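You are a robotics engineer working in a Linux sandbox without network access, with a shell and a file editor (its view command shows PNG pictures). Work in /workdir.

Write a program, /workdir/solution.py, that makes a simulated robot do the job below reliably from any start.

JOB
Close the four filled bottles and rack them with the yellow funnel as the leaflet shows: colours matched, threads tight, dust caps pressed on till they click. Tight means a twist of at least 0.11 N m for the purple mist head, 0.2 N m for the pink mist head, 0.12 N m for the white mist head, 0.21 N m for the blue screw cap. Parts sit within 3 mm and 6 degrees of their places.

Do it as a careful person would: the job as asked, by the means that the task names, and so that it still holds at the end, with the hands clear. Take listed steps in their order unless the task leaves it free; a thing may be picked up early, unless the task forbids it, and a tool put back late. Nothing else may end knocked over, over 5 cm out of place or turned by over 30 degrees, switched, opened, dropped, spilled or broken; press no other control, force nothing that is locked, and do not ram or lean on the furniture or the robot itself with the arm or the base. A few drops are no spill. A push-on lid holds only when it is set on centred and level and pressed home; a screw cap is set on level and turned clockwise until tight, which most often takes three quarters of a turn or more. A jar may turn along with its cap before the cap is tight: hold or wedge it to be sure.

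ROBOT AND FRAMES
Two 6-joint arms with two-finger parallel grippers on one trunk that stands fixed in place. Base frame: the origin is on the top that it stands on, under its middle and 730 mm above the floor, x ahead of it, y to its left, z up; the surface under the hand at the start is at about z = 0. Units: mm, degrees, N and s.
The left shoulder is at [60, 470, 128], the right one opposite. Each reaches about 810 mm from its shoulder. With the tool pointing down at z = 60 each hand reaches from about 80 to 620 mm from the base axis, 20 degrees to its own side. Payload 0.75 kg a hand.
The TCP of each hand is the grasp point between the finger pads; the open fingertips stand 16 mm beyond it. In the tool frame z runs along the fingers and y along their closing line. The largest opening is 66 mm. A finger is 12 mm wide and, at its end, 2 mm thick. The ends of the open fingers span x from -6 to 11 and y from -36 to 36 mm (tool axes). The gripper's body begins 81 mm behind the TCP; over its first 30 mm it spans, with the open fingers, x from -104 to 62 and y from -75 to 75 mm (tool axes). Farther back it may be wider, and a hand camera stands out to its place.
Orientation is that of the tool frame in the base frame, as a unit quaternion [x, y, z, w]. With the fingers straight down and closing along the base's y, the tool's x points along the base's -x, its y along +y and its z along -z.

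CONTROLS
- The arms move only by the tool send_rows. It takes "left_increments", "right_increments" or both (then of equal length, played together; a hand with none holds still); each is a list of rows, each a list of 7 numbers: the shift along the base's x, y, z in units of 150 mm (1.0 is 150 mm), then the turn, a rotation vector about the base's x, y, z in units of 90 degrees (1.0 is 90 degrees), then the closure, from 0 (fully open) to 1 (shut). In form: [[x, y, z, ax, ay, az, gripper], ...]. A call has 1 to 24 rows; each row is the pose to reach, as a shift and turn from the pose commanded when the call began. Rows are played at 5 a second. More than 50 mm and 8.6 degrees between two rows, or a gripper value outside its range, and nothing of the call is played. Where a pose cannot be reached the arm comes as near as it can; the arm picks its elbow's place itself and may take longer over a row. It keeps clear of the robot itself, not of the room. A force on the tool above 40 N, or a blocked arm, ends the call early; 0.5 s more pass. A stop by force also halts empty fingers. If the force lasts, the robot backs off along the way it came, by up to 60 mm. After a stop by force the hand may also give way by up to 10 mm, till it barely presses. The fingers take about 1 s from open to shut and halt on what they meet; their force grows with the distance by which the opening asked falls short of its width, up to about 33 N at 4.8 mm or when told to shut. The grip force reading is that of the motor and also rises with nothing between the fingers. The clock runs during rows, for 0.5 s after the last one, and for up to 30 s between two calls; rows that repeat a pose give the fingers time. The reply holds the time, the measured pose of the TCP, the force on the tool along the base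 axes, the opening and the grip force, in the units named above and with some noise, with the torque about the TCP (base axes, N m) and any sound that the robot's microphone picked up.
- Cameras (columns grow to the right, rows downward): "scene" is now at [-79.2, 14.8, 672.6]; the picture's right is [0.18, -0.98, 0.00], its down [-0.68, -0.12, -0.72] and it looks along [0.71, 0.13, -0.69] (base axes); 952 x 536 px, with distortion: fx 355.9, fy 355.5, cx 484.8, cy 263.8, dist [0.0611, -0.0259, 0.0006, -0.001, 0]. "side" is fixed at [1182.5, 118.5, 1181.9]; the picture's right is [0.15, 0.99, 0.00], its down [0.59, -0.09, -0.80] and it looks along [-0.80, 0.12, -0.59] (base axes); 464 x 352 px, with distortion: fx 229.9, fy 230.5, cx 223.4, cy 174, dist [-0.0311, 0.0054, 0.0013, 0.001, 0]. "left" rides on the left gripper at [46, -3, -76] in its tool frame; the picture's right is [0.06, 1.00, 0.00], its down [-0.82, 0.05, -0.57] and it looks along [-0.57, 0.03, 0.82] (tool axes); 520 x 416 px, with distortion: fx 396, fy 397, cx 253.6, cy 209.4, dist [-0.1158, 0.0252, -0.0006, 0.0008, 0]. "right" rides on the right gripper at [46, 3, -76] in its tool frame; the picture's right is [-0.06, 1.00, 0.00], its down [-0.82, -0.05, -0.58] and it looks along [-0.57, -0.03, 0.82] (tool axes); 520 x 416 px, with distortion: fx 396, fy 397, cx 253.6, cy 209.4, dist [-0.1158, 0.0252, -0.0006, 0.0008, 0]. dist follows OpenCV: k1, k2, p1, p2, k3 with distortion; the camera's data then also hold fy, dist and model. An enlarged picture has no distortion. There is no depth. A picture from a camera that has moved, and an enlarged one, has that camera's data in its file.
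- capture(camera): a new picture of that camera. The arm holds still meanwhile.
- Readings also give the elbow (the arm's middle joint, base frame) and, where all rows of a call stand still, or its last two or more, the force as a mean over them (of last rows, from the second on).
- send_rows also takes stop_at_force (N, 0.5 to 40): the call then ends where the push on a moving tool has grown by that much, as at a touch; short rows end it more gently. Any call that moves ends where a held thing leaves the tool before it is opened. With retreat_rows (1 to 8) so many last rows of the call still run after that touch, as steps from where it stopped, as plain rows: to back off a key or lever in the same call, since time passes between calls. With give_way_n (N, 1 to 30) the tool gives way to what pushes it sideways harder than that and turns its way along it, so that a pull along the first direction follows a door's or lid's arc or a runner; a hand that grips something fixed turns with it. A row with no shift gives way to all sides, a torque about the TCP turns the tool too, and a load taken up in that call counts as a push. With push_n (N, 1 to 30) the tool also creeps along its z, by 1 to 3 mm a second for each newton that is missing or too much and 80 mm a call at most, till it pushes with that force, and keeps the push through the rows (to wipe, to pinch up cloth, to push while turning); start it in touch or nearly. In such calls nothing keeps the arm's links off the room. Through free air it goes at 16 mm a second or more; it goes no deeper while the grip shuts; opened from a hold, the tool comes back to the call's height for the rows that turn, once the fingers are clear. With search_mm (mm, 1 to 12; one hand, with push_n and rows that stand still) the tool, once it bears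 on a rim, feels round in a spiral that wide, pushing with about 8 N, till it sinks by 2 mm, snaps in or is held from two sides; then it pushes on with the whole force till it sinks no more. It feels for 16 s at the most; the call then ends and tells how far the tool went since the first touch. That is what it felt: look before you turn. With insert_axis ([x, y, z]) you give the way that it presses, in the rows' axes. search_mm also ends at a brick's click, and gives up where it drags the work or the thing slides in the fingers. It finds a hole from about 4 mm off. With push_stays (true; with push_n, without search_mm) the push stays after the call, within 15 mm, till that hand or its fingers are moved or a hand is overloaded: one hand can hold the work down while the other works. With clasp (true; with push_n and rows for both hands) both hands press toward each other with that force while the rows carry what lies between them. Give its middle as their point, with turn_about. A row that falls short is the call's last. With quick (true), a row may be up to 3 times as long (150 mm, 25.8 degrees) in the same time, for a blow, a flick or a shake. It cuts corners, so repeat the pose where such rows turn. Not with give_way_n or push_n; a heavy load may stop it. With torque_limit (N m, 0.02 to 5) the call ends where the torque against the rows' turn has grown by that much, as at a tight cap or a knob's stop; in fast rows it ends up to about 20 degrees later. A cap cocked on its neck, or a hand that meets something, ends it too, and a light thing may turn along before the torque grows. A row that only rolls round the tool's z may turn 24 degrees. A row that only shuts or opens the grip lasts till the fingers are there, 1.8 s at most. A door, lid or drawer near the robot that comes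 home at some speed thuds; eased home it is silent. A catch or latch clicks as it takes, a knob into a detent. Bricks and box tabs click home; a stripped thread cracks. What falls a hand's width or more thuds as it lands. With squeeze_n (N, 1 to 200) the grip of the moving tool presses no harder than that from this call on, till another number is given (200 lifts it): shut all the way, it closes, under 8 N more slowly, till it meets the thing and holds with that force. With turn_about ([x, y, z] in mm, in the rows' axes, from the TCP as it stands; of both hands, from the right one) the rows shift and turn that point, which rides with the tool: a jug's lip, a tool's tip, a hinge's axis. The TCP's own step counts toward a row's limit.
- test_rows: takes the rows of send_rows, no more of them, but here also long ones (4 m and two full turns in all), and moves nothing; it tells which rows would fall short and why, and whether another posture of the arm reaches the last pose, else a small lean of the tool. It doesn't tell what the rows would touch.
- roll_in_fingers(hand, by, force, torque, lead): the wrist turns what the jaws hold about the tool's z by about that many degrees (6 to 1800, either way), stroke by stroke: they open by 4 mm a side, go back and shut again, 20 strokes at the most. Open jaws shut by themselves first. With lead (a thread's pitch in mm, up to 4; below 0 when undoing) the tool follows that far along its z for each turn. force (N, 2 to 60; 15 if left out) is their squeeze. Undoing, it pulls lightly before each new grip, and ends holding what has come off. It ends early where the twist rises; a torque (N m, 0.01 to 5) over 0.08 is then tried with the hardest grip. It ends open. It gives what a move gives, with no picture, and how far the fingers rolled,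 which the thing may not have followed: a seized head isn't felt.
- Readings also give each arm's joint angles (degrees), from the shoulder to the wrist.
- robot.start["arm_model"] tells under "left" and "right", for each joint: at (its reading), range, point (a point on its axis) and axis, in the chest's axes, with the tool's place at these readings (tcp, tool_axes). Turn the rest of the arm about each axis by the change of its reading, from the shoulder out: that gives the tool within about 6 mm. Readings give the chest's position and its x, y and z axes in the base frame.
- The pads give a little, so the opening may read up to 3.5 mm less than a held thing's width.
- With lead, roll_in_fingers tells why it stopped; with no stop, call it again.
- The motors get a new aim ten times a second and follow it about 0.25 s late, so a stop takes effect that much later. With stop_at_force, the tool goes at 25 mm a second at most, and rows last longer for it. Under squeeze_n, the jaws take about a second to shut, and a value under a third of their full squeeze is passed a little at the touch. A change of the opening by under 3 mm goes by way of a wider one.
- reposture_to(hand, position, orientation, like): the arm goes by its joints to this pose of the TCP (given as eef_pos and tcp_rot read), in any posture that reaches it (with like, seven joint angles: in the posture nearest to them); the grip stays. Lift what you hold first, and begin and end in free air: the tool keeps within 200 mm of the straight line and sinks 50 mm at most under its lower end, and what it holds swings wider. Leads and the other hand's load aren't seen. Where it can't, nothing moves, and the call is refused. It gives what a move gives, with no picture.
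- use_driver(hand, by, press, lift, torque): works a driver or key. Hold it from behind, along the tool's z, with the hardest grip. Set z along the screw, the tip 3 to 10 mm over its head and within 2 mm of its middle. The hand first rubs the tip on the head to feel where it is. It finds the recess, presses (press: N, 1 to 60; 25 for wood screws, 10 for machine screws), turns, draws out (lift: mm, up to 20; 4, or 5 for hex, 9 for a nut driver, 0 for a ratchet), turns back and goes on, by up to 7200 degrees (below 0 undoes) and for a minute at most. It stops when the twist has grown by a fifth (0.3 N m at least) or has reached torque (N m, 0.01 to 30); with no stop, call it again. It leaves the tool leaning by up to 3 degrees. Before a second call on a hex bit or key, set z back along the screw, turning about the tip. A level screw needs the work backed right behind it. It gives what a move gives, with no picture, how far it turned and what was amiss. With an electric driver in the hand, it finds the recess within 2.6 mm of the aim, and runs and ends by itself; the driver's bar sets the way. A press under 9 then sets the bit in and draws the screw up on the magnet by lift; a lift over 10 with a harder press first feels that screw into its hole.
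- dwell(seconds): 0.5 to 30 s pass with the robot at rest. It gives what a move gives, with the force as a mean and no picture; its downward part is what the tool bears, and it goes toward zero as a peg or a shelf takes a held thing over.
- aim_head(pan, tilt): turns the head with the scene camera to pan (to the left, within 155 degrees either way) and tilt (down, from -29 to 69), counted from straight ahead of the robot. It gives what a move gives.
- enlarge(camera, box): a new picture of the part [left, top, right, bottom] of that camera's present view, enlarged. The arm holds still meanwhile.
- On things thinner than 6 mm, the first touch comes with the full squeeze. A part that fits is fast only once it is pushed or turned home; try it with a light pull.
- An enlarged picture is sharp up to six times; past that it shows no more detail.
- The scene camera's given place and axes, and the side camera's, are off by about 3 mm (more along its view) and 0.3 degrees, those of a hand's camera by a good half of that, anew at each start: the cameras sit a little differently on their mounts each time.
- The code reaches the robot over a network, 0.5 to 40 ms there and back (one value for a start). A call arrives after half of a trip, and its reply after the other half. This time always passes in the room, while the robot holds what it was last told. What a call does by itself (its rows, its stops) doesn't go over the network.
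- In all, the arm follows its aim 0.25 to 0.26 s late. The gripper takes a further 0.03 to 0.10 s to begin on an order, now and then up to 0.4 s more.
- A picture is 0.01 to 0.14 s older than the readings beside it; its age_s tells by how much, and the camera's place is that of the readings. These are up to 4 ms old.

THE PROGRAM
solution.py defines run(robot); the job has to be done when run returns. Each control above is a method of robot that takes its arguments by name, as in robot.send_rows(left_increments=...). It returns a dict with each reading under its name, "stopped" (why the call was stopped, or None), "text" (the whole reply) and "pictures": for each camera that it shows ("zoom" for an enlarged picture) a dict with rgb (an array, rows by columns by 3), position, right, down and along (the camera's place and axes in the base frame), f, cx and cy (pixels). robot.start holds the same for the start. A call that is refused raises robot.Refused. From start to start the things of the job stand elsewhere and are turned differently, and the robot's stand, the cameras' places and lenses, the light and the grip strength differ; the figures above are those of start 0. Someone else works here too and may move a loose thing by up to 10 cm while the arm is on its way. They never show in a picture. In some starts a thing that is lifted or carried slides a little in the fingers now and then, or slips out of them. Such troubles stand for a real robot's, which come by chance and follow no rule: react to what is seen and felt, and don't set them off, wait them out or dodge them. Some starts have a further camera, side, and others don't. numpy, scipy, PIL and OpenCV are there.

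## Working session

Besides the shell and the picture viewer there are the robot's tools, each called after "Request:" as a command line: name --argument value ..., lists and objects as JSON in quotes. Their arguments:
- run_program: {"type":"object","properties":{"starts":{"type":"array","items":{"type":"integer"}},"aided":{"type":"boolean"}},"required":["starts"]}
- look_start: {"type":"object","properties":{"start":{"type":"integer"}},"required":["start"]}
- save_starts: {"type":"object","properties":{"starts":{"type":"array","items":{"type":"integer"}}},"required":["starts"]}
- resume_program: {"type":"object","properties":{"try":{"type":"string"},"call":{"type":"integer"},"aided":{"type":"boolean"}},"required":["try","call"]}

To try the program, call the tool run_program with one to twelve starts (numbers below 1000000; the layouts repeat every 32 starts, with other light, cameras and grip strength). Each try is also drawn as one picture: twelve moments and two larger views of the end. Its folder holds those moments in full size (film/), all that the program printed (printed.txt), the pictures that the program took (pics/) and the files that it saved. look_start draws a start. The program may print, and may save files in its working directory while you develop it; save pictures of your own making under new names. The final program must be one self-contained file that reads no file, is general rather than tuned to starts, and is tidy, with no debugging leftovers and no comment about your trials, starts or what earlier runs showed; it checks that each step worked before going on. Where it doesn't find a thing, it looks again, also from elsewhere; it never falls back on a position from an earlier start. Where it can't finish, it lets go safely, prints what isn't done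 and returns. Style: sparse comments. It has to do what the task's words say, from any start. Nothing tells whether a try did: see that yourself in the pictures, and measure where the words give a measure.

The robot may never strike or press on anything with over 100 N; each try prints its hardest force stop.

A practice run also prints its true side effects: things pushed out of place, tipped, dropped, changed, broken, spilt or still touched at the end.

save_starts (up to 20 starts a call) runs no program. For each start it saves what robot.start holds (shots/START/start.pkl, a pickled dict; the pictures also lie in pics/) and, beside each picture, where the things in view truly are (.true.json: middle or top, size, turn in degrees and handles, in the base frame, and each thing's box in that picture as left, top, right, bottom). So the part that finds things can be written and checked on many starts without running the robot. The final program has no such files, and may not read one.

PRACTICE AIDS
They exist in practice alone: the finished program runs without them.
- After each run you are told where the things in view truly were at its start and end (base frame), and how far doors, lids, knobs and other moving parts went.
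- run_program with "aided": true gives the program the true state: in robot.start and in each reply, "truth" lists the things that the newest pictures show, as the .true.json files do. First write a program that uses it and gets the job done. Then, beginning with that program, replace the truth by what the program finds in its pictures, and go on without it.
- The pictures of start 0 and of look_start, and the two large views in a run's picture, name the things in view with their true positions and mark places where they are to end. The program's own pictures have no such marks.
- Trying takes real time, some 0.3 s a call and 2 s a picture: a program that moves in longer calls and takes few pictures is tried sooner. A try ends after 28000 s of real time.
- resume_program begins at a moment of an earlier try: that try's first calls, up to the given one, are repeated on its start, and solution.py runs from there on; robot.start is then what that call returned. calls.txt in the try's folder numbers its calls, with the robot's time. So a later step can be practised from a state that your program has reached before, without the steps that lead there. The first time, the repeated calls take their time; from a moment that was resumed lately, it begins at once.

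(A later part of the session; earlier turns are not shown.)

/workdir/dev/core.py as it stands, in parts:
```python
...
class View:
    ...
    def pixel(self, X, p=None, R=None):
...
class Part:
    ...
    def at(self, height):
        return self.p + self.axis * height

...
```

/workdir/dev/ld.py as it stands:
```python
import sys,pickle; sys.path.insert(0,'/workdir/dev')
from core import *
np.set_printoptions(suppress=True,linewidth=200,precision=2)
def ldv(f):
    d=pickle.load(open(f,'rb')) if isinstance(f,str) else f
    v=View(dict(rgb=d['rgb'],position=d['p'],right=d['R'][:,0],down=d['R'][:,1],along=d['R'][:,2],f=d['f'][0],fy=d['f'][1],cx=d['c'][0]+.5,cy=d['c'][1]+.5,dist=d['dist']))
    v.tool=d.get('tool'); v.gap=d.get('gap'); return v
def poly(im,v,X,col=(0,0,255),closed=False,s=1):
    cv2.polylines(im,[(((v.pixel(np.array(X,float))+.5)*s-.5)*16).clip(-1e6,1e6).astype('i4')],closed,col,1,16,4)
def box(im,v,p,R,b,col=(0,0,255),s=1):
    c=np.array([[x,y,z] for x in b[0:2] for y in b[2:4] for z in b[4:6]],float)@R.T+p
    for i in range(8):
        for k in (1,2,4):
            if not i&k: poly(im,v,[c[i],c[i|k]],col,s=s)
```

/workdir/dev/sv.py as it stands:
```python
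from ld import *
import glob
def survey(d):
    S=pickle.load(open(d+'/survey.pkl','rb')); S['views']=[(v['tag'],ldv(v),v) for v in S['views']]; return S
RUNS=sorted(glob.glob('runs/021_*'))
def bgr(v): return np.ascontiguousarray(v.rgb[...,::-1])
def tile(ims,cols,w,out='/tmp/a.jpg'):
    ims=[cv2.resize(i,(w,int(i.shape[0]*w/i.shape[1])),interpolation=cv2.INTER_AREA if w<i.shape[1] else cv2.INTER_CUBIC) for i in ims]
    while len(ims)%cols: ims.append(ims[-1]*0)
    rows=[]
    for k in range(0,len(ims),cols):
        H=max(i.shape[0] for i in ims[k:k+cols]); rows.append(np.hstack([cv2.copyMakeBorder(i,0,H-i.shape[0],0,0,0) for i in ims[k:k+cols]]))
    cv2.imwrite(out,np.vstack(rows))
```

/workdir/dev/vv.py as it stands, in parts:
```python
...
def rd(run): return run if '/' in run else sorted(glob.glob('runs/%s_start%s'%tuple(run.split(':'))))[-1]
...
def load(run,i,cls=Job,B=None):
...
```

```bash
cd /workdir && cat src/45_find.py dev/vv.py dev/e1.py
```

```text
# ---------------------------------------------------------------- finding the parts

Fit = collections.namedtuple("Fit", "part paint edges seen")
GRID = vec(*itertools.product(range(100, 620, 4), range(-620, 460, 4), [0]))
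HANGING = {HEAD: 22, FUNNEL: 68}
SURE, LIKELY = 0.45, 0.2


def edge_places(view, part, u, du, paint, reach):
    """Where (mm outward) the picture has an edge near each point of a contour, and how clear it is."""
    pixels = np.median(norm(du))
    reach = max(reach, 1.5 / pixels)
    count = min(int(reach * pixels / 0.6), 20) + 3
    steps = np.arange(-count, count + 1) * reach / (count - 3)
    U = u[:, None] + du[:, None] * steps[:, None]
    aside = du[:, None, ::-1] * (1, -1) * max(0.7, 1.5 / pixels)
    rgb = sample(view.soft, np.array([U - aside, U, U + aside])).mean(0)
    level = np.nan_to_num(rgb, nan=255).mean((1, 2))[:, None] + 20
    slope = norm(rgb[:, 3:-1] - rgb[:, 1:-3]) / level
    alike = sample(view.paint(part.colour), U, 0)[np.arange(len(u)), :, paint]
    favour = 0.3 + np.maximum(alike[:, :-4] - alike[:, 4:], 0)
    offset, height = peak(slope, steps[2:-2], reach * 0.8, 0.4, favour)
    return offset, ramp(height, 0.03, 0.1) * view.sees(u + du * offset[:, None])


def quality(fit):
    return fit.edges * (1 + fit.paint)


def looseness(shift, turn_by, R=np.eye(3)):
    """Information about a pose that is known to these millimetres and degrees along the axes R."""
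    R = np.kron(np.eye(2), R)
    return R @ np.diag(np.r_[shift, rad(turn_by)] ** -2.0) @ R.T


def backed(X, eye, part, things):
    """Which points lie in line with a known thing of the part's colour."""
    far = X + (X - eye) * np.clip((X[..., 2:] - 9) / (eye[2] - X[..., 2:]), 0, 1)
    over = np.zeros(X.shape[:-1], bool)
    for thing in things:
        loose = isinstance(thing, Part)
        if loose and thing.colour == part.colour or part.colour == "white" and not (loose and thing.shape in PLAIN_SHAPES):
            over |= thing.hides(far, eye, 0.5)
    return over


class Finder(Looker):
    def neighbours(self, part):
        return self.fixtures + [self.leaflet] + [other for other in self.placed() if other.name != part.name]

    def sights(self, part, views, spread=0.0):
        """The views that show some of a part, each with the known things in line with it."""
        centre, size = part.at(part.shape.height / 2), part.shape.height / 2 + part.shape.radius + spread
        probes = part.middle() + BALL[::3] * part.shape.radius
        return [(view, [thing for thing in self.neighbours(part) if thing.hides(2 * centre - view.p, view.p, size)])
                for view in views if view.sees(view.pixel(probes)).any()]

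    def outline_in(self, sight, part, p, axis, which=slice(None)):
        view, things = sight
        X, across, weight, paint = part.shape.contour(p, axis, view.p, which)
        u = view.pixel(X)
        weight = weight * view.sees(u)
        live = weight > 0
        for thing in things:
            weight[live] *= ~thing.hides(X[live], view.p, 1.0 if isinstance(thing, Part) else -1.0)
        return X, across, u, view.pixel(X + across) - u, weight, paint

    def paint_score(self, part, p, axis, sights, reach, most=200):
        """How well the part's colours end at its contour, for many poses at once; and how much of it is seen."""
        which = np.flatnonzero(part.shape.marks[:, 7])
        which = which[::-(-len(which) // most)]
        paints = np.unique(part.shape.marks[which, 7])
        got = seen = np.zeros(p.shape[:-1] + paints.shape)
        for view, things in sights:
            X, _, u, du, weight, paint = self.outline_in((view, things), part, p, axis, which)
            both = np.array([u - du * (reach + 1.7 * (paint == LIQUID)[..., None]), u + du * reach])
            inside, outside = np.take_along_axis(sample(view.paint(part.colour), both, 0), paint[None, ..., None], -1)[..., 0]
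            if part.colour == "white":
                outside = outside * ramp(np.abs(np.subtract(*sample(view.tones, both, 0)[..., 0])), 0.4, 0.1)
            contrast = np.where(backed(X, view.p, part, things) & (paint == OWN), inside * 0.3, inside - outside * 0.8)
            weight = weight[..., None] * (paint[..., None] == paints) / len(which) * 2
            got, seen = got + (weight * contrast[..., None]).sum(-2), seen + weight.sum(-2)
        score = np.maximum(got / (seen + 0.2 / len(paints)), 0.02).prod(-1) ** (1 / len(paints))
        return score * (1 if part.shape.opaque else 1.3), seen.sum(-1)

    def refine(self, part, sights, prior, pivot, reaches=(3, 2, 1.2, 0.8)):
        """Fits a part's contour to the edges in the pictures; the prior is about its point at height 'pivot'."""
        centre, axis, moved = part.at(pivot), part.axis, np.zeros(6)
        share = 0.0
        for reach in reaches:
            rows = []
            for sight in sights:
                X, across, u, du, weight, paint = self.outline_in(sight, part, centre - axis * pivot, axis)
                k = weight > 0.25
                if k.sum() > 5:
                    offset, clear = edge_places(sight[0], part, u[k], du[k], paint[k], reach)
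                    noise = np.hypot(0.35, 0.7 / norm(du[k]))
                    rows.append(np.c_[offset, noise, weight[k], clear, across[k], np.cross(X[k] - centre, across[k])])
            if not rows:
                break
            rows = np.concatenate(rows)
            offset, noise, weight, clear = rows[:, :4].T
            step, _, miss = robust_step(rows[:, 4:], offset, np.maximum(reach / 2, noise), prior, -moved,
                                        noise * 2 / np.sqrt(weight * clear + 1e-9))
            centre, axis, moved = centre + step[:3], turn(step[3:]) @ axis, moved + step
            share = np.sum(weight * clear * (np.abs(miss) < noise)) / weight.sum()
        part = part.moved(centre - axis * pivot, axis)
        paint, seen = self.paint_score(part, part.p, part.axis, sights, 1.8)
        return Fit(part, float(paint), share, float(seen))

    def floor(self, X):
        own = np.abs(self.board.own(X))
        return np.where((own[..., 0] < 75) & (own[..., 1] < 220), 8.0, 0.0)

    def resting(self, shape, middle, axis):
        """The feet of parts that rest with their middles over these points."""
        p = middle - axis * shape.middle
        skin = p[..., None, :] + shape.skin @ flip(frame(axis))
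        return p - UP * (skin[..., 2] - self.floor(skin)).min(-1)[..., None]

    def refit(self, part, sights, reaches=(3, 2, 1.2, 0.8)):
        """Refines the pose of a part that stands, lies or leans."""
        tilt = angle_between(part.axis, UP)
        prior = (looseness((6, 6, 0.5), (0.15, 0.15, 1)) if tilt < 3 or tilt > 177 else
                 looseness((6, 6, 1), (2, 2, 20)) if abs(tilt - 90) < 3 else looseness((6, 6, 2), (10, 10, 20)))
        return self.refine(part, sights, prior, part.shape.middle, reaches)

    def relocate(self, part, view):
        """The best fit for a part within some millimetres of where it is thought to be."""
        sights = self.sights(part, [view], 10)
        shifts = [vec(x, y, 0) for x in range(-8, 9, 4) for y in range(-8, 9, 4) if x * x + y * y < 90]
        fits = [self.refit(part.moved(part.p + shift, part.axis), sights) for shift in shifts]
        return max(fits, key=lambda fit: quality(fit) - 0.01 * norm(fit.part.middle() - part.middle()))

    def pose_near(self, part, spot, views):
        """The best pose in which a part may rest near a spot."""
        shape, fits = part.shape, []
        sights = self.sights(part.moved(spot - UP * shape.middle, UP), views, 15)
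        for tilt in shape.tilts:
            free = 0 < tilt < 180
            count = 150 if free else 50
            poses = np.c_[self.random.normal(spot[:2], 1 + shape.radius / 4, (count, 2)),
                          np.full(count, rad(tilt)), self.random.uniform(-np.pi, np.pi, count)]
            for reach, least in (4, 0.12), (3, 0.2), (2, 0.25), (1.5, 0.25):
                axis = (about(2, poses[:, 3]) @ about(1, poses[:, 2]))[..., 2]
                p = self.resting(shape, poses[:, :3] * (1, 1, 0), axis)
                score = self.paint_score(part, p, axis, sights, reach, 50)[0]
                best = np.argsort(-score)[:6]
                if score[best[0]] < least:
                    break
                jitter = vec(0.6, 0.6, 0.02 * (free and tilt != 90), 0.06) * reach
                poses = np.r_[poses[best], self.random.normal(poses[best], jitter, (count // 12, 6, 4)).reshape(-1, 4)]
            else:
                fits.append(self.refit(part.moved(p[best[0]], axis[best[0]]), sights))
                if tilt == 0 and fits[0].paint > 0.6 and fits[0].edges > 0.75:
                    break
        return max(fits, key=self.merit, default=None)

    def merit(self, fit):
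        part = fit.part
        skin = part.p + part.shape.skin @ frame(part.axis).T
        if self.hangs(part):
            skin = skin[skin[:, 2] > 97]
        inside = min(thing.distance(skin).min() for thing in self.neighbours(part))
        upright = angle_between(part.axis, UP) < 3
        return fit.paint * fit.edges * ramp(inside, -5, -2.5) * (1 if upright else 0.9)

    def hangs(self, part):
        return part.shape in HANGING and part.p[2] > 15 and abs(self.board.own(part.p)[0] - 40) < 10

    def spots(self, part, views, cells, count):
        """Places where blobs of the part's colour line up in the pictures."""
        shape = part.shape
        X = cells + UP * (self.floor(cells) + (shape.middle if shape.tilts[0] == 0 else 10))[:, None]
        got, seen = np.zeros(len(X)), np.zeros(len(X))
        for view in views:
            maps = view.paint(part.colour)
            if part.colour == "white":
                maps = maps * ramp(view.tones[..., :1], -0.7, 0.5)
            _, maps, liquid = cv2.split(cv2.resize(maps, None, fx=0.25, fy=0.25, interpolation=cv2.INTER_AREA))
            if not shape.opaque:
                maps = np.maximum(liquid, maps * cv2.GaussianBlur(liquid, (0, 0), 3) * 2.5)
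            u = view.pixel(X)
            k = np.flatnonzero(view.sees(u))
            k = k[~self.hidden(X[k], view.p)]
            k = k[~backed(X[k], view.p, part, self.neighbours(part) if shape.opaque else [])]
            if len(k):
                size = np.median(view.scale(X[k])) * shape.marks[:, 0].max() / 4
                blob = cv2.GaussianBlur(maps, (0, 0), size * 0.5) - cv2.GaussianBlur(maps, (0, 0), size * 1.6)
                got[k] += sample(blob, (u[k] - 1.5) / 4, 0)
                seen[k] += 1
        score = got / (seen + 0.7)
        score[score < 0.06] = -np.inf
        return X[best_apart(score, X, shape.marks[:, 0].max() + 8, count)]

    def candidates(self, part, views, cells):
        for y in STAND_HOLES if part.shape in HANGING else ():
            hanging = part.moved(self.board.point(40, y, HANGING[part.shape]), UP)
            if norm(cells - hanging.p).min() < 80:
                yield self.refit(hanging, self.sights(hanging, views))
        yield None
        for spot in self.spots(part, views, cells, 6):
            yield self.pose_near(part, spot, views)

    def search(self, parts, views, cells=GRID):
        """Gives the parts that show in the pictures their poses, the clearest first."""
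        for enough in SURE, LIKELY:
            fits = []
            for part in (part for part in parts if part.p is None):
                best = 0
                for fit in self.candidates(part, views, cells):
                    if fit:
                        fits.append((self.merit(fit), part, fit.part))
                        best = max(best, fits[-1][0])
                    if best > SURE or best > LIKELY and part.shape is HEAD and not fit:
                        break
            for merit, part, found in sorted(fits, key=lambda fit: -fit[0]):
                if part.p is None and merit > LIKELY * 0.7:
                    fit = self.refit(found, self.sights(found, views), (1.2, 0.8))
                    if self.merit(fit) > (LIKELY if self.hangs(found) else enough):
                        part.p, part.axis, part.merit = fit.part.p, fit.part.axis, self.merit(fit)

    def nearer_arm(self, X):
        return min(self.arms, key=lambda arm: norm(arm.shoulder - X) + 40 * (arm is self.left))

    def look_at(self, target, distance, way=UP, arm=None):
        arm = arm or self.nearer_arm(target)
        self.park(self.other(arm))
        self.vantage(arm, target, distance, way)
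        return self.look(arm)

    def overviews(self):
        middle = (self.rack.p + self.board.p) / 2
        return [self.overview(middle + (50, y, 40), 800) for y in (-170, 260)]

    def round_of_looks(self):
        for arm, x, y, way in ((self.right, -70, -60, (-0.15, -0.25, 1)), (self.right, -70, -240, (0.25, 0, 1)),
                               (self.right, 100, -150, (0.05, 0, 1)), (self.right, 100, 70, (0, -0.2, 1)),
                               (self.left, -60, 160, (0, 0.3, 1)), (self.left, 20, 280, (0.2, 0.1, 1)),
                               (self.left, 90, 160, (-0.1, 0.1, 1))):
            try:
                yield self.look_at(self.board.point(x, y, 0), 360, vec(*way), arm)
            except Trouble:
                continue

    def survey(self):
        for arm in self.arms:
            self.glide(arm, self.parking(arm), DOWN, 200, rest=False)
        self.find_fixtures()
        views = self.overviews() + list(self.round_of_looks())
        self.search(self.parts.values(), views)
        for part in self.wanted:
            if part.p is None or part.merit < 0.3 and not self.hangs(part):
                self.find(part, views)

    def find(self, part, views=()):
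        """Looks for a part, first where it was, then from the head, then from everywhere, and last from nearby."""
        views, last = list(views), part.p

        def looks():
            if last is not None:
                yield [self.look_at(last * (1, 1, 0), 330)]
            for _ in range(2):
                for arm in self.arms:
                    self.park(arm)
                yield self.overviews()
                yield from ([view] for view in self.round_of_looks())

        for new in looks():
            views += new
            part.p = None
            self.search([part], views)
            if part.p is not None and part.merit < SURE:
                views.append(self.look_at(part.middle(), 240, unit(self.nearer_arm(part.p).shoulder - part.p) * 0.3 + UP))
                part.p = None
                self.search([part], views)
            if part.p is not None:
                return
        raise Trouble("the %s was not found" % part.name)

    def glance(self):
        """Checks from the head whether the rack or a loose part has moved."""
        view = self.overview((self.rack.p + self.board.p) / 2 + (20, 0, 30), 800)
        before = self.rack.pose
        racked = [(part, self.rack.own(part.p)) for part in self.placed() if part in self.done]
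        share, = fit_fixtures(view, [self.rack], (5, 3, 2, 2), 0.01, lambda X: self.hidden(X, view.p))
        if share < 0.2 or norm((self.rack.pose - before) * (1, 1, 150)) < 0.5:
            self.rack.place(before)
        for part, own in racked:
            part.p = self.rack.point(*own)
        for part in self.placed():
            if part in self.done or self.hangs(part) or any(part is arm.held for arm in self.arms):
                continue
            fit = self.refit(part, self.sights(part, [view]), (2, 1))
            if fit.seen > 0.7 and fit.paint < 0.15:
                old = part.p, part.axis
                part.p = None
                self.search([part], [view], GRID[norm(GRID - old[0] * (1, 1, 0)) < 140])
                if part.p is None:
                    part.p, part.axis = old
from ld import *
import glob,time,os
from sv import tile,bgr
def rd(run): return run if '/' in run else sorted(glob.glob('runs/%s_start%s'%tuple(run.split(':'))))[-1]
_st={}
def load(run,i,cls=Job,B=None):
    run=rd(run); d=pickle.load(open(run+'/v/%03d.pkl'%i,'rb'))
    if run not in _st: _st[run]=pickle.load(open(run+'/log.pkl','rb'))[0]
    class Fake: start=_st[run]
    B=B or cls(Fake())
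    for f,p in zip((B.rack,B.board,B.leaflet),d['poses']): f.place(p)
    for n,(p,a,m) in d['parts'].items(): P=B.parts[n]; P.p,P.axis,P.merit=p,a,m
    B.done={B.parts[n] for n in d['done']}
    for a,x in zip(B.arms,d['arms']):
        a.q,a.gap,a.errors,a.mount_p,a.mount_R,a.grip=(x[k] for k in('q','gap','errors','mount_p','mount_R','grip')); a.hold=x['hold'] and Hold(*x['hold'][:len(Hold._fields)]); a.held=x['held'] and B.parts[x['held']]
    d['rgb']=cv2.imdecode(d['png'],1); v=ldv(d); v.blocked=np.unpackbits(d['blocked'])[:v.blocked.size].reshape(v.blocked.shape).astype('f4')
    B.casts=dict(d['casts']); B.balance(v,d['camera']); v.d=d; v.tag=d['tag']; v.arm=[a for a in B.arms if a.name==d['camera']][0] if d['camera']!='scene' else None
    return B,v
def truth(v,n):
    t=v.d['truth'].get(n); return t and (vec(*t['centre'])+v.d['off'],t['tilt'])
def draw(im,v,part,u0=0,s=1,r=10):
    X,m,wt,pa=part.shape.contour(part.p,part.axis,v.p)
    for x,k,q in zip((v.pixel(X)-u0)*s,wt,pa):
        if k>.1 and np.abs(x).max()<5000: cv2.circle(im,(int(x[0]*16),int(x[1]*16)),r,[(255,255,0),(0,0,255),(0,255,0)][q],-1,16,4)
def show(B,v,names=(),label='',gain=1):
    im=np.clip(bgr(v)*float(gain),0,255).astype('u1')
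    for P in B.placed():
        if P.name in names or names=='all': draw(im,v,P)
    cv2.putText(im,label,(3,14),0,.5,(0,255,255),1); return im
def crop(v,part,w=240,on=True,half=None,label=''):
    c=part.at(part.shape.height/2 if part.shape is not HEAD else 88); u=v.pixel(c); h=(half or max(part.shape.radius*1.7,part.shape.height*.6*(part.shape is not HEAD),24))*v.scale(c); s=w/2/h
    im=cv2.warpAffine(bgr(v),np.array([[s,0,w/2-u[0]*s],[0,s,w/2-u[1]*s]]),(w,w),flags=cv2.INTER_CUBIC)
    if on: draw(im,v,part,u-h,s,12)
    cv2.putText(im,label,(3,12),0,.42,(0,255,255),1); return im
if __name__=='__main__':
    ims=[]
    for a in sys.argv[2:]:
        r,s,ids=a.split(':')
        for i in ids.split(','):
            B,v=load(r+':'+s,int(i)); n=v.tag.split(' ',1)[-1]; ims.append(show(B,v,[n],'%s:%s %s'%(s,i,v.tag)))
    c=int(sys.argv[1]); tile(ims,c,min(520,1500//c))
from vv import *
def er(v,P):
    t=truth(v,P.name); return t and ((P.at(P.shape.height/2)-t[0]).round(0),'t%.0f/%d'%(angle_between(P.axis,UP),t[1]))
for run in sys.argv[1:]:
  for i in range(11,len(glob.glob(rd(run)+'/v/*'))+1):
    B,v=load(run,i); a=v.arm; k,n=(v.tag.split(' ',1)+[''])[:2]
    if a is None or k not in('pick','aim','confirm'): continue
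    P=B.parts[n]; t0=time.time()
    if a.held:
        s=B.check_grip(a,v); f,fits=B.dbg; print(run,i,'grip',n[:8],'%.2f*%.2f q%.2f slid %.1f'%(f.paint,f.edges,quality(f),s),*er(v,P),'others',' '.join('%.0f'%(quality(x)*100) for x in fits),'%.1fs'%(time.time()-t0))
    else:
        f=B.relocate(P,v); print(run,i,k,n[:8],'%.2f*%.2f q%.2f'%(f.paint,f.edges,quality(f)),(f.part.p-P.p).round(1),*er(v,f.part),'%.1fs'%(time.time()-t0))
```

```bash
cd /workdir && for s in 0 1 4; do echo "=== $s"; sed -n '/PICK yellow/,$p' runs/023_start$s/out.txt | cut -c1-220 | head -40; done; echo; for s in 0 1 4 6 8 10 11 12 14 19 31; do echo $s $(tail -1 runs/023_start$s/out.txt | cut -c1-260); done
```

```text
=== 0
132|219 PICK yellow funnel [341 -321 -0] [0.0 0.0 1.0] right tilt 0 low 48.0 skew 0 cost 12 w542
136|227   fit v41 0.79*0.81 moved [-1.2 0.8 -0.1] e[-1 1 -0] t0/0
143|238   shut gap 50.7 F[-1 1 0]
145|240   grip v42 0.69*0.88 gap 50.7 dmid [-0.4 -0.4 0.2] daxis 0.3 e[1 0 -0] t0/0
149|243   grip v44 0.71*0.96 ALT(1.41) gap 50.7 dmid [-1.0 0.3 2.3] daxis 4.8 e[0 3 -3] t5/0
155|252   lower from [-0.1 0.1 25.5] to [0.8 1.6 17.9] F [-0 0 6]
157|253   grip v45 0.70*0.93 gap 50.7 dmid [0.2 0.0 0.1] daxis 0.2 e[1 3 -4] t0/5
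161|259   !! stopped in row 5 (right hand): the held thing left the tool; the commanded pose is now the measured one | stopped in row 5 (right hand): the held thing left the tool; the commanded pose is now the measured o
161|259 RECOVER Lost: the yellow funnel has slipped out of the fingers
163|262  find yellow funnel merit 0.58 v45
201|396 GAVE UP the yellow funnel was not found
201|396 EXC Trouble('the yellow funnel was not found') trace:1969 work:1852 persist:1963 persist:1842 find:1918 find:1379
=== 1
218|421 PICK yellow funnel [457 -217 -0] [0.0 0.0 1.0] right tilt 10 low 48.0 skew 0 cost 18 w1093
222|431   glance v68 purple dust cap moved [0.3 0.2 65.9] e[1 0 -0] t0/180
223|431   fit v69 0.84*1.00 moved [-0.3 0.1 -0.2] e[-0 -0 -0] t0/0
228|440   shut gap 50.9 F[3 2 1]
230|442   grip v70 0.74*1.00 gap 50.9 dmid [-1.1 0.0 0.5] daxis 0.1 e[1 0 -1] t0/0
235|460   grip v72 0.72*0.96 ALT(1.39) gap 50.1 dmid [-2.3 0.0 1.5] daxis 33.1 e[0 14 1] t33/0
242|470   lower from [0.8 1.8 27.1] to [-0.2 -1.5 -0.1] F [-2 -3 -1]
245|473   glance v73 rack moved [0.1 1.7 0.0]
246|473   fit v74 0.36*0.31 moved [1.5 1.7 0.0] e[3 25 0] t0/57
246|473 RECOVER Lost: the yellow funnel is not where it should be
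247|475  find yellow funnel merit 0.55 v74
285|618 GAVE UP the yellow funnel was not found
285|618 EXC Trouble('the yellow funnel was not found') trace:1969 work:1852 persist:1963 persist:1842 find:1918 find:1379
=== 4
138|232 PICK yellow funnel [479 -174 -0] [0.0 0.0 1.0] right tilt 0 low 48.0 skew 0 cost 16 w569
144|244   fit v40 0.79*0.82 moved [1.3 -0.1 -0.2] e[1 -0 -1] t0/0
151|255   shut gap 50.8 F[-1 0 0]
153|257   grip v41 0.73*0.93 ALT(1.38) gap 50.6 dmid [-2.0 0.0 2.5] daxis 5.8 e[-4 0 -3] t6/0
157|273   grip v43 0.72*0.89 gap 50.6 dmid [-0.4 0.0 0.1] daxis 0.0 e[0 3 -4] t0/6
160|277   lower from [-0.7 -0.3 25.5] to [0.7 1.5 17.5] F [-1 2 6]
162|279   grip v44 0.72*0.82 gap 50.6 dmid [-0.2 -0.1 -0.1] daxis 0.1 e[1 4 -5] t0/7
168|287   lower from [-0.2 0.3 25.5] to [-0.1 -0.1 -0.9] F [0 -1 1]
172|290   fit v46 0.02*0.33 moved [2.9 -1.9 0.0] e[37 -15 -7] t0/70
172|290 RECOVER Lost: the yellow funnel is not where it should be
173|293  find yellow funnel merit 0.54 v46
211|446 GAVE UP the yellow funnel was not found
211|446 EXC Trouble('the yellow funnel was not found') trace:1969 work:1852 persist:1963 persist:1842 find:1918 find:1379

0 201|396 EXC Trouble('the yellow funnel was not found') trace:1969 work:1852 persist:1963 persist:1842 find:1918 find:1379
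1 285|618 EXC Trouble('the yellow funnel was not found') trace:1969 work:1852 persist:1963 persist:1842 find:1918 find:1379
4 211|446 EXC Trouble('the yellow funnel was not found') trace:1969 work:1852 persist:1963 persist:1842 find:1918 find:1379
6 242|502 EXC Trouble('the yellow funnel was not found') trace:1969 work:1852 persist:1963 persist:1842 find:1918 find:1379
8 276|593 EXC Trouble('the yellow funnel was not found') trace:1969 work:1852 persist:1963 persist:1842 find:1918 find:1379
10 250|470 EXC ValueError('zero-size array to reduction operation minimum which has no identity') find:1372 search:1311 candidates:1303 pose_near:1257 merit:1264 <genexpr>:1264 _amin:47
11 213|473 EXC Trouble('the yellow funnel was not found') trace:1969 work:1852 persist:1963 persist:1842 find:1918 find:1379
12 286|590 EXC Trouble('the yellow funnel was not found') trace:1969 work:1852 persist:1963 persist:1842 find:1918 find:1379
14 23|39 EXC ValueError('zero-size array to reduction operation minimum which has no identity') survey:1351 search:1311 candidates:1303 pose_near:1257 merit:1264 <genexpr>:1264 _amin:47
19 347|796 EXC Trouble('the yellow funnel could not be put in place') trace:1969 work:1852 persist:1963 persist:1843
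31 256|582 EXC Trouble('the yellow funnel was not found') trace:1969 work:1852 persist:1963 persist:1842 find:1918 find:1379
```

```bash
cd /workdir && for s in 6 8 10 11 12 19 31; do echo "=== $s"; sed -n '/PICK yellow/,$p' runs/023_start$s/out.txt | cut -c1-170 | grep -v "EXC\|GAVE\| find " | head -24; done; sed -n '/PICK yellow/,/PICK pur/p' runs/022_start1/out.txt | cut -c1-170
```

```text
=== 6
179|283 PICK yellow funnel [310 -426 0] [0.0 0.0 1.0] right tilt 0 low 48.0 skew 0 cost 12 w745
183|292   fit v60 0.79*0.77 moved [-0.8 -0.5 -0.2] e[-1 -1 -0] t0/0
189|301   shut gap 50.1 F[0 0 0]
191|303   grip v61 0.72*0.93 ALT(1.31) gap 50.1 dmid [-3.1 0.1 4.9] daxis 9.3 e[3 4 -5] t9/0
195|307   grip v63 0.70*0.85 gap 50.1 dmid [0.0 0.2 -0.3] daxis 0.0 e[-0 5 -6] t0/10
202|316   !! stopped in row 5 (right hand): the held thing left the tool; the commanded pose is now the measured one | stopped in row 5 (right hand): the held thing left 
202|316 RECOVER Lost: the yellow funnel has slipped out of the fingers
=== 8
211|362 PICK yellow funnel [463 -176 -1] [0.0 0.0 1.0] right tilt 0 low 48.0 skew 0 cost 17 w1085
216|375   fit v67 0.79*0.79 moved [0.6 0.1 -0.1] e[0 -1 -1] t0/0
222|385   shut gap 51.3 F[1 1 -1]
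224|387   grip v68 0.67*1.00 gap 51.3 dmid [-0.7 0.5 0.3] daxis 0.3 e[-1 -1 -1] t0/1
228|402   grip v70 0.68*0.96 ALT(0.93) gap 49.1 dmid [-4.9 -0.2 5.0] daxis 4.6 e[-2 4 -4] t4/3
232|408   lower from [-0.1 -0.5 25.3] to [0.2 1.1 -0.4] F [0 1 4]
237|412   fit v72 0.07*0.27 moved [-4.8 -3.1 0.0] e[-6 -9 -19] t0/30
237|412 RECOVER Lost: the yellow funnel is not where it should be
=== 10
195|354 PICK yellow funnel [467 -118 -0] [0.0 0.0 1.0] right tilt 0 low 48.0 skew 0 cost 17 w903
200|367   fit v62 0.79*0.77 moved [0.9 -0.1 -0.1] e[1 -1 -0] t0/0
203|373   shut gap 50.9 F[-6 -6 -1]
205|375   grip v63 0.74*0.86 ALT(1.32) gap 50.8 dmid [-3.3 0.0 5.1] daxis 9.7 e[-6 -1 -5] t9/0
215|389   lower from [1.0 1.3 36.8] to [0.0 0.1 1.0] F [5 2 -0]
217|392 RECOVER Trouble: the yellow funnel slid in the fingers
218|394 PICK yellow funnel [456 -118 -4] [0.2 0.0 1.0] right tilt 10 low 48.0 skew 0 cost 20 w991
221|396   fit v65 0.78*0.92 moved [0.9 -0.9 -0.2] e[-1 -2 -4] t2/0
227|406   shut gap 50.7 F[1 3 -1]
229|408   grip v66 0.79*0.93 ALT(1.45) gap 50.7 dmid [-1.0 -0.2 -0.7] daxis 30.0 e[-13 -1 -2] t28/0
229|408 RECOVER Trouble: no clear way for the right hand
233|441   grip v68 0.74*0.96 ALT(1.46) gap 50.7 dmid [1.1 0.4 -3.0] daxis 5.8 e[-14 -1 -5] t6/28
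240|451   lower from [0.4 0.7 29.7] to [-1.0 0.4 1.6] F [-1 -0 -0]
242|454 PICK yellow funnel [400 -319 70] [0.0 0.0 1.0] right tilt 0 low 48.0 skew 0 cost 12 w1179
247|464   fit v70 0.13*0.34 moved [-0.8 7.7 0.0] e[-19 5 -2] t0/57
247|464 RECOVER Lost: the yellow funnel is not where it should be
=== 11
148|274 PICK yellow funnel [405 -319 68] [0.0 0.0 1.0] right tilt 0 low 48.0 skew 0 cost 12 w714
152|280   fit v46 0.77*0.72 moved [-0.5 -0.5 -0.1] e[-0 -2 -0] t0/0
156|287   shut gap 50.6 F[2 0 0]
158|290   grip v47 0.73*0.96 ALT(1.01) gap 50.6 dmid [-3.4 -0.2 4.8] daxis 10.4 e[-1 5 -5] t11/1
162|293   grip v49 0.74*0.89 gap 50.6 dmid [-0.1 0.3 0.2] daxis 0.2 e[-1 5 -6] t0/10
169|303   lower from [0.0 -0.6 25.5] to [2.1 -0.7 2.7] F [1 0 6]
174|307   fit v51 0.17*0.16 moved [1.7 1.0 0.0] e[-8 1 -7] t0/70
174|307 RECOVER Lost: the yellow funnel is not where it should be
=== 12
193|348 PICK yellow funnel [455 -261 -0] [0.0 0.0 1.0] right tilt 0 low 48.0 skew 0 cost 15 w908
198|360   fit v56 0.78*0.92 moved [0.6 1.4 0.0] e[-0 -0 -0] t0/0
206|372   shut gap 49.3 F[2 0 1]
208|374   grip v57 0.69*0.97 ALT(1.38) gap 49.3 dmid [-3.3 -0.2 5.8] daxis 3.7 e[5 -0 -6] t3/1
218|388   lower from [-1.5 -0.5 29.8] to [-0.3 0.9 1.3] F [-5 -3 -2]
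220|391 RECOVER Trouble: the yellow funnel slid in the fingers
221|393 PICK yellow funnel [462 -258 -5] [-0.1 0.0 1.0] right tilt 0 low 48.0 skew 0 cost 15 w1011
224|395   fit v59 0.78*0.95 moved [-1.8 -0.9 1.6] e[2 -0 -3] t3/0
228|402   shut gap 49.3 F[2 1 0]
230|404   grip v60 0.68*0.89 gap 49.3 dmid [-0.3 -0.7 -0.1] daxis 0.2 e[3 -0 -3] t3/1
235|412   grip v62 0.68*0.82 gap 49.2 dmid [-0.1 0.2 0.6] daxis 0.4 e[1 3 -3] t1/3
242|423   lower from [0.4 0.1 25.5] to [-1.4 3.0 1.1] F [2 4 6]
247|427   fit v64 0.02*0.35 moved [-10.6 -5.7 0.1] e[-12 -13 -19] t0/26
247|427 RECOVER Lost: the yellow funnel is not where it should be
=== 19
300|733 PICK yellow funnel [303 -294 7] [0.0 0.0 1.0] right tilt 0 low 48.0 skew 0 cost 11 w1883
304|739   fit v83 0.78*0.69 moved [0.7 0.2 -0.1] e[-1 -1 -1] t0/0
308|746   shut gap 50.5 F[1 2 -0]
310|748   grip v84 0.75*0.82 ALT(1.07) gap 50.5 dmid [-4.0 0.0 5.8] daxis 13.3 e[-1 7 -6] t13/0
320|760   lower from [-0.1 0.0 32.2] to [-0.3 0.2 0.5] F [2 1 0]
322|763 RECOVER Trouble: the yellow funnel slid in the fingers
323|765 PICK yellow funnel [303 -278 3] [0.0 -0.2 1.0] right tilt 0 low 48.0 skew 0 cost 12 w1953
326|769   fit v86 0.78*1.00 moved [2.4 -1.3 0.6] e[1 3 -5] t3/0
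330|776   shut gap 49.5 F[1 1 0]
332|778   grip v87 0.65*0.82 ALT(0.70) gap 47.7 dmid [-0.7 -0.1 -2.8] daxis 7.9 e[6 1 -6] t11/8
336|782   grip v89 0.66*0.77 gap 47.6 dmid [0.0 -0.1 0.1] daxis 0.2 e[4 4 -7] t0/12
340|788   lower from [-0.2 0.0 25.3] to [1.4 1.6 0.7] F [1 2 3]
344|791   fit v91 0.02*0.29 moved [5.7 -0.3 0.0] e[-60 9 4] t0/163
344|791 RECOVER Lost: the yellow funnel is not where it should be
347|796  found yellow funnel 0.49 e[8 -1 2] t180/163 v92
347|796 RECOVER Trouble: no hand can take the yellow funnel
347|796 RECOVER Trouble: no hand can take the yellow funnel
=== 31
192|382 PICK yellow funnel [473 -154 -0] [0.0 0.0 1.0] right tilt 0 low 48.0 skew 0 cost 16 w1151
197|391   fit v61 0.79*0.73 moved [0.5 0.4 -0.2] e[1 1 -0] t0/0
203|400   shut gap 50.5 F[-0 -1 0]
205|402   grip v62 0.70*0.88 ALT(1.30) gap 50.5 dmid [-1.7 0.1 3.0] daxis 5.5 e[-3 1 -3] t6/0
209|422   grip v64 0.70*0.86 gap 50.5 dmid [-0.3 0.0 0.2] daxis 0.0 e[0 3 -3] t0/5
216|431   !! stopped in row 5 (right hand): the held thing left the tool; the commanded pose is now the measured one | stopped in row 5 (right hand): the held thing left 
216|431 RECOVER Lost: the yellow funnel has slipped out of the fingers
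194|336 PICK yellow funnel [457 -217 -0] [0.0 0.0 1.0] right tilt 10 low 48.0 cost 17 w791
198|345   v62 weak landmark fit 22 0.50
198|345   fit v62 0.84*0.74 moved [-0.1 0.5 -0.1] e[0 1 -0] t0/0
204|354   shut gap 50.7 F[7 4 -0]
206|356   grip v63 0.72*0.93 gap 50.7 dfoot [0.5 -0.1 1.5] dmid [-0.5 -0.1 1.4] daxis 1.2 e[0 0 -2] t1/0
211|369   grip v65 0.74*0.96 gap 50.7 dfoot [-1.1 0.1 0.8] dmid [0.4 0.1 1.1] daxis 1.7 e[1 1 -2] t2/2
216|376   lower from [-0.3 0.0 25.6] to [-0.3 -1.0 0.4] F [-1 0 -2]
220|379   fit v67 0.84*0.49 moved [0.2 -0.5 -0.1] e[1 0 -0] t0/0
223|385  ends purple dust cap v68 [-0.7 -0.7 0.0] -> [-0.7 -0.7 0.0] [nan nan]
223|385 PICK purple mist head [405 -193 22] [0.0 0.0 1.0] right tilt 0 low 74.5 cost 30 w893
```

```bash
cd /workdir && ./py dev/vv.py 3 023:0:42,44,45 023:1:70,72,74 023:4:41,44,46
```

```text
(no output)
```

View /tmp/a.jpg

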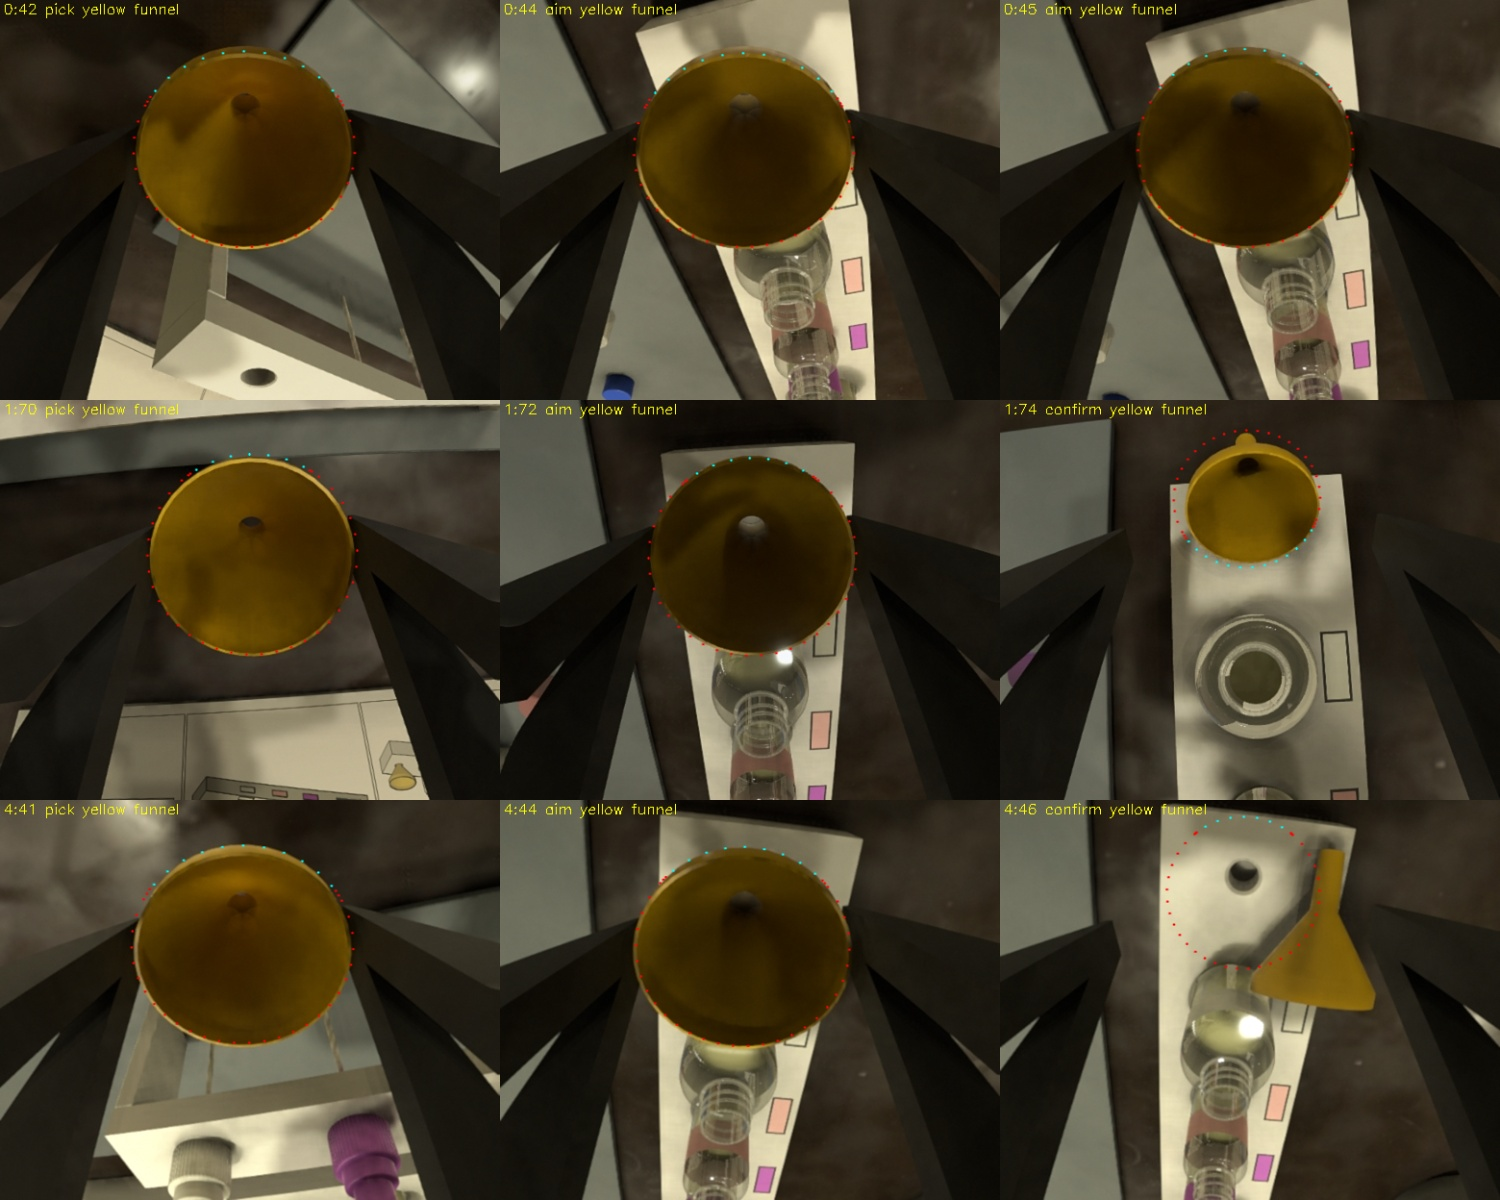

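```bash
cd /workdir && for s in 12 19 31; do echo "=== $s"; sed '/PICK yellow/,$d' runs/023_start$s/out.txt | cut -c1-190 | awk '/bottle \[/{b=1} /dust cap|RECOVER|screw cap/{b=0} !b' | grep -v "^[0-9|]* fixtures" | head -60; done
```

```text
=== 12
23|41 survey w120 refB 0.35 e[0 -0 0] t0/0 | purB 0.67 e[0 0 1] t0/0 | pinB 0.66 e[1 -0 0] t0/0 | whiB 0.66 e[-0 0 1] t0/0 | yelF 0.58 e[-1 -2 -0] t0/0 | bluC 0.87 e[-0 -0 -1] t0/0 | purH 0.
27|65   fit v11 0.02*0.17 moved [8.5 3.2 0.0] e[-45 80 -1] t90/90
31|72   fit v13 0.02*0.30 moved [3.8 2.1 0.0] e[-50 79 -1] t90/90
35|79   fit v15 0.02*0.20 moved [3.6 10.7 -0.1] e[-50 87 -1] t90/90
36|79  ends purple dust cap v16 [0.0 -1.0 0.0] e[-54 77 -1] t90/90
36|79 ASIDE purple dust cap to [347 -276 17] [-0.7 0.7 0.0]
36|79 PICK purple dust cap [327 -323 9] [0.0 -1.0 0.0] right tilt 90 low 6.0 skew 0 cost 63 w196
39|92   fit v18 0.02*0.20 moved [-2.4 4.0 0.1] e[-56 81 -1] t90/90
39|92 RECOVER Lost: the purple dust cap is not where it should be
40|94  find purple dust cap merit 0.77 v18
42|98  found purple dust cap 0.74 e[-1 -0 -0] t90/90 v19
42|98 the right hand cannot look there
42|98  ends purple dust cap v19 [0.9 0.5 0.0] e[-1 -0 -0] t90/90
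81|162 RECOVER Trouble: no clear way for the left hand
85|187   grip v31 0.80*0.79 gap 30.5 dmid [-0.1 0.0 -0.1] daxis 0.1 e[-1 -1 -1] t0/1
89|193   lower from [0.0 -0.4 3.5] to [-0.7 0.7 0.1] F [-4 4 -2]
=== 19
23|39 survey w130 refB 0.42 e[-0 -1 0] t0/0 | purB 0.55 e[0 -1 1] t0/0 | pinB 0.58 e[-1 -2 0] t0/0 | whiB 0.63 e[0 -2 0] t0/0 | yelF 0.55 e[-2 -1 -1] t0/0 | bluC 0.68 e[-1 -1 -1] t0/0 | purH
24|60 the right hand cannot look there
24|60 the right hand cannot look there
24|60 the right hand cannot look there
24|60  ends pink dust cap v10 [1.0 0.0 0.0] e[-1 -1 -1] t90/90
24|60 the right hand cannot look there
24|60 the right hand cannot look there
24|60 the right hand cannot look there
24|60  ends white dust cap v10 [0.1 -1.0 0.0] e[-1 -1 -1] t90/90
24|60 ASIDE white dust cap to [351 -190 17] [-0.7 0.7 0.0]
24|60 PICK white dust cap [406 -375 9] [0.1 -1.0 0.0] right tilt 80 low 6.0 skew 0 cost 63 w172
28|74   fit v12 0.76*0.98 moved [-0.1 -0.2 0.4] e[-1 -1 -1] t91/90
35|84   shut gap 18.7 F[0 -1 -0]
37|86   grip v13 0.15*0.95 gap 18.7 dmid [0.0 -0.1 -0.5] daxis 0.0 e[-2 -1 0] t91/90
42|95   grip v15 0.49*0.96 ALT(1.16) gap 18.6 dmid [0.6 0.0 -0.8] daxis 4.1 e[-1 -0 1] t94/89
44|99   lower from [0.1 0.6 2.6] to [-0.3 0.8 1.4] F [-1 1 0]
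47|102   fit v16 0.80*0.82 moved [3.0 2.1 0.3] e[-1 -2 -1] t90/90
50|109   fit v17 0.80*0.85 moved [-0.3 0.8 0.2] e[-1 -1 -0] t90/90
51|109  ends white dust cap v18 [-0.7 0.7 0.0] e[-1 -2 -1] t90/90
51|109 ASIDE white dust cap to [343 -182 8] [0.0 0.0 1.0]
51|109 PICK white dust cap [354 -188 18] [-0.7 0.7 0.0] right tilt 40 low 6.0 skew 0 cost 76 w267
55|119   fit v20 0.78*0.80 moved [0.0 1.8 0.2] e[-1 -0 -0] t91/90
59|125   shut gap 18.3 F[-2 -0 1]
61|128   grip v21 0.41*0.89 ALT(1.07) gap 18.3 dmid [-2.1 -0.1 6.0] daxis 17.0 e[3 -4 -4] t74/89
71|141   lower from [1.0 1.3 31.4] to [-0.2 0.3 0.5] F [0 2 -1]
73|144 RECOVER Trouble: the white dust cap slid in the fingers
74|145 ASIDE white dust cap to [343 -182 8] [0.0 0.0 1.0]
74|145 PICK white dust cap [357 -191 13] [-0.7 0.7 0.3] right tilt -50 low 6.0 skew 0 cost 67 w346
78|153   fit v23 0.81*0.83 moved [-2.1 5.8 0.8] e[-0 -1 -1] t86/90
83|161   shut gap 18.0 F[-0 -4 -0]
85|163   grip v24 0.70*0.82 ALT(1.24) gap 18.0 dmid [1.6 -0.1 -3.5] daxis 5.8 e[-1 0 3] t92/90
89|171   grip v26 0.49*0.88 gap 18.0 dmid [0.0 0.0 0.1] daxis 0.4 e[-2 3 0] t0/2
91|174   lower from [0.0 0.8 3.4] to [1.0 0.2 1.2] F [-1 -4 -1]
94|177   fit v27 0.62*0.95 moved [2.5 -2.7 0.2] e[-0 0 0] t0/0
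97|185   fit v28 0.78*1.00 moved [0.0 -0.6 -0.1] e[-0 -0 0] t0/0
98|185  ends white dust cap v29 [0.0 0.0 1.0] e[-0 0 0] t0/0
127|224  ends pink dust cap v36 [1.0 0.0 0.0] e[-1 -1 -1] t90/90
155|276 ASIDE pink dust cap to [404 -74 18] [0.0 1.0 0.0]
155|276 PICK pink dust cap [439 -265 9] [1.0 0.0 0.0] right tilt 80 low 6.0 skew 0 cost 82 w698
160|304   fit v45 0.80*0.90 moved [-0.4 -0.4 0.2] e[-1 -2 -0] t90/90
164|311   shut gap 18.5 F[0 1 0]
166|313   grip v46 0.50*0.86 gap 18.5 dmid [-0.1 0.1 0.0] daxis 0.1 e[-1 -2 -0] t90/90
166|313 RECOVER Trouble: no clear way for the right hand
168|346 ASIDE pink dust cap to [343 -153 18] [0.0 1.0 0.0]
168|346 PICK pink dust cap [439 -265 43] [1.0 0.0 0.0] right tilt -70 low 6.0 skew 0 cost 56 w904
172|370   fit v48 0.02*0.38 moved [2.8 -6.4 0.0] e[-10 31 33] t90/90
172|370 RECOVER Lost: the pink dust cap is not where it should be
173|372  find pink dust cap merit 0.62 v48
175|374  found pink dust cap 0.57 e[-2 -1 -1] t90/90 v49
175|374 ASIDE pink dust cap to [343 -153 18] [0.0 1.0 0.0]
175|374 PICK pink dust cap [463 -314 9] [-0.2 1.0 0.0] right tilt -90 low 5.0 skew 90 cost 74 w968
178|389   fit v51 0.80*1.00 moved [0.7 -0.3 0.3] e[-1 -1 -0] t90/90
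183|397   shut gap 21.7 F[2 0 1]
185|399   grip v52 0.66*1.00 gap 21.7 dmid [0.2 0.0 -0.2] daxis 0.0 e[-1 -2 -0] t90/90
185|399 RECOVER Trouble: no clear way for the right hand
187|432 ASIDE pink dust cap to [343 -153 18] [0.0 1.0 0.0]
187|432 PICK pink dust cap [464 -315 44] [-0.2 1.0 0.0] right tilt -90 low 5.0 skew 90 cost 59 w1165
190|453   fit v54 0.42*0.44 moved [-6.8 0.0 0.0] e[-4 0 34] t90/90
198|464   shut gap 0.2 F[1 1 -0]
198|464 RECOVER Lost: the fingers did not close on the pink dust cap
=== 31
19|34   v8 weak landmark fit 89/134 0.06
21|38   v9 weak landmark fit 48/75 0.14
23|41  find purple-banded bottle merit 0.00 v10
26|73  found purple-banded bottle 0.48 e[1 0 1] t0/0 v12
26|73  find white-banded bottle merit 0.20 v12
30|95  found white-banded bottle 0.32 e[-1 0 0] t33/34 v14
30|95 survey w254 refB 0.30 e[-0 0 0] t0/0 | purB 0.48 e[1 0 1] t0/0 | pinB 0.31 e[-0 -0 -0] t0/0 | whiB 0.32 e[-1 0 0] t33/34 | yelF 0.42 e[1 0 -0] t0/0 | bluC 0.62 e[-1 1 -0] t0/0 | purH 0
30|95 the right hand cannot look there
33|114   fit v15 0.66*0.93 moved [-0.2 -0.1 0.3] e[1 1 -1] t90/89
34|114 the right hand cannot look there
34|114  ends white dust cap v16 [0.0 -1.0 0.0] e[1 1 -1] t89/89
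34|114 ASIDE white dust cap to [357 -330 17] [-0.7 0.7 0.0]
34|114 PICK white dust cap [393 -363 9] [0.0 -1.0 0.0] right tilt 80 low 6.0 skew 0 cost 62 w288
37|121   fit v18 0.80*0.98 moved [-0.2 0.0 0.2] e[1 1 -1] t90/89
44|132   shut gap 18.4 F[-2 1 -0]
46|134   v19 weak landmark fit 23/48 0.03
46|134   grip v19 0.17*0.95 gap 18.4 dmid [-0.3 0.2 -0.7] daxis 0.1 e[1 0 0] t90/90
46|134 RECOVER Trouble: the white dust cap cannot be set down as it is held
51|140   fit v20 0.54*0.41 moved [-0.3 -2.3 -0.1] e[0 -2 30] t91/114
52|140  ends white dust cap v21 [0.0 -1.0 0.0] e[0 0 30] t90/114
52|140 ASIDE white dust cap to [350 -322 8] [0.0 0.0 1.0]
52|140 PICK white dust cap [396 -363 43] [0.0 -1.0 0.0] right tilt -60 low 6.0 skew 0 cost 87 w345
55|149   glance v22 white dust cap moved [7.4 -6.8 -36.2] e[0 2 2] t47/114
56|149   fit v23 0.39*0.36 moved [4.9 1.5 0.3] e[5 3 2] t41/114
56|149 RECOVER Lost: the white dust cap is not where it should be
57|153  find white dust cap merit 0.48 v23
59|155  found white dust cap 0.56 e[1 1 2] t41/114 v24
62|158   fit v25 0.80*0.69 moved [-0.1 0.0 0.4] e[1 1 2] t46/114
63|158  ends white dust cap v26 [0.0 0.7 0.8] e[1 1 2] t41/114
77|180 RECOVER Trouble: no clear way for the right hand
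81|214   grip v31 0.66*0.84 gap 30.6 dmid [0.0 0.1 0.2] daxis 0.1 e[0 0 -0] t0/0
84|219   lower from [0.3 -0.1 4.4] to [-0.4 -0.5 0.2] F [2 4 -0]
```

```bash
cd /workdir && cat > dev/e2.py <<'E'
from vv import *
ims=[]
for s in (1,6,8,10,19,31):
  run='023:%d'%s
  for i in range(11,len(glob.glob(rd(run)+'/v/*'))+1):
    d=pickle.load(open(rd(run)+'/v/%03d.pkl'%i,'rb'))
    if d['tag'].startswith('ends') and d['dist'] is None or d['tag'].startswith('ends') and not np.any(d['dist']):
        B,v=load(run,i); n=v.tag[5:]; P=B.parts[n]; t=v.d['truth'].get(n)
        im=bgr(v); im=np.clip(im*(200/np.percentile(im,98)),0,255).astype('u1'); cv2.putText(im,'%d:%d %s t%s'%(s,i,n[:5],t and round(t['tilt'])),(3,24),0,.9,(0,255,255),2)
        a,b=v.pixel(P.at(11)),v.pixel(P.at(20)); ims.append(im)
print(len(ims), t)
tile(ims,7,220)
E
./py dev/e2.py
```

```text
26 {'name': 'white dust cap', 'centre': [392.0, -372.0, 13.0], 'size': [19.0, 19.0, 22.0], 'yaw': -138.0, 'tilt': 114, 'foot_top_z': [-3.0, 30.0]}
```

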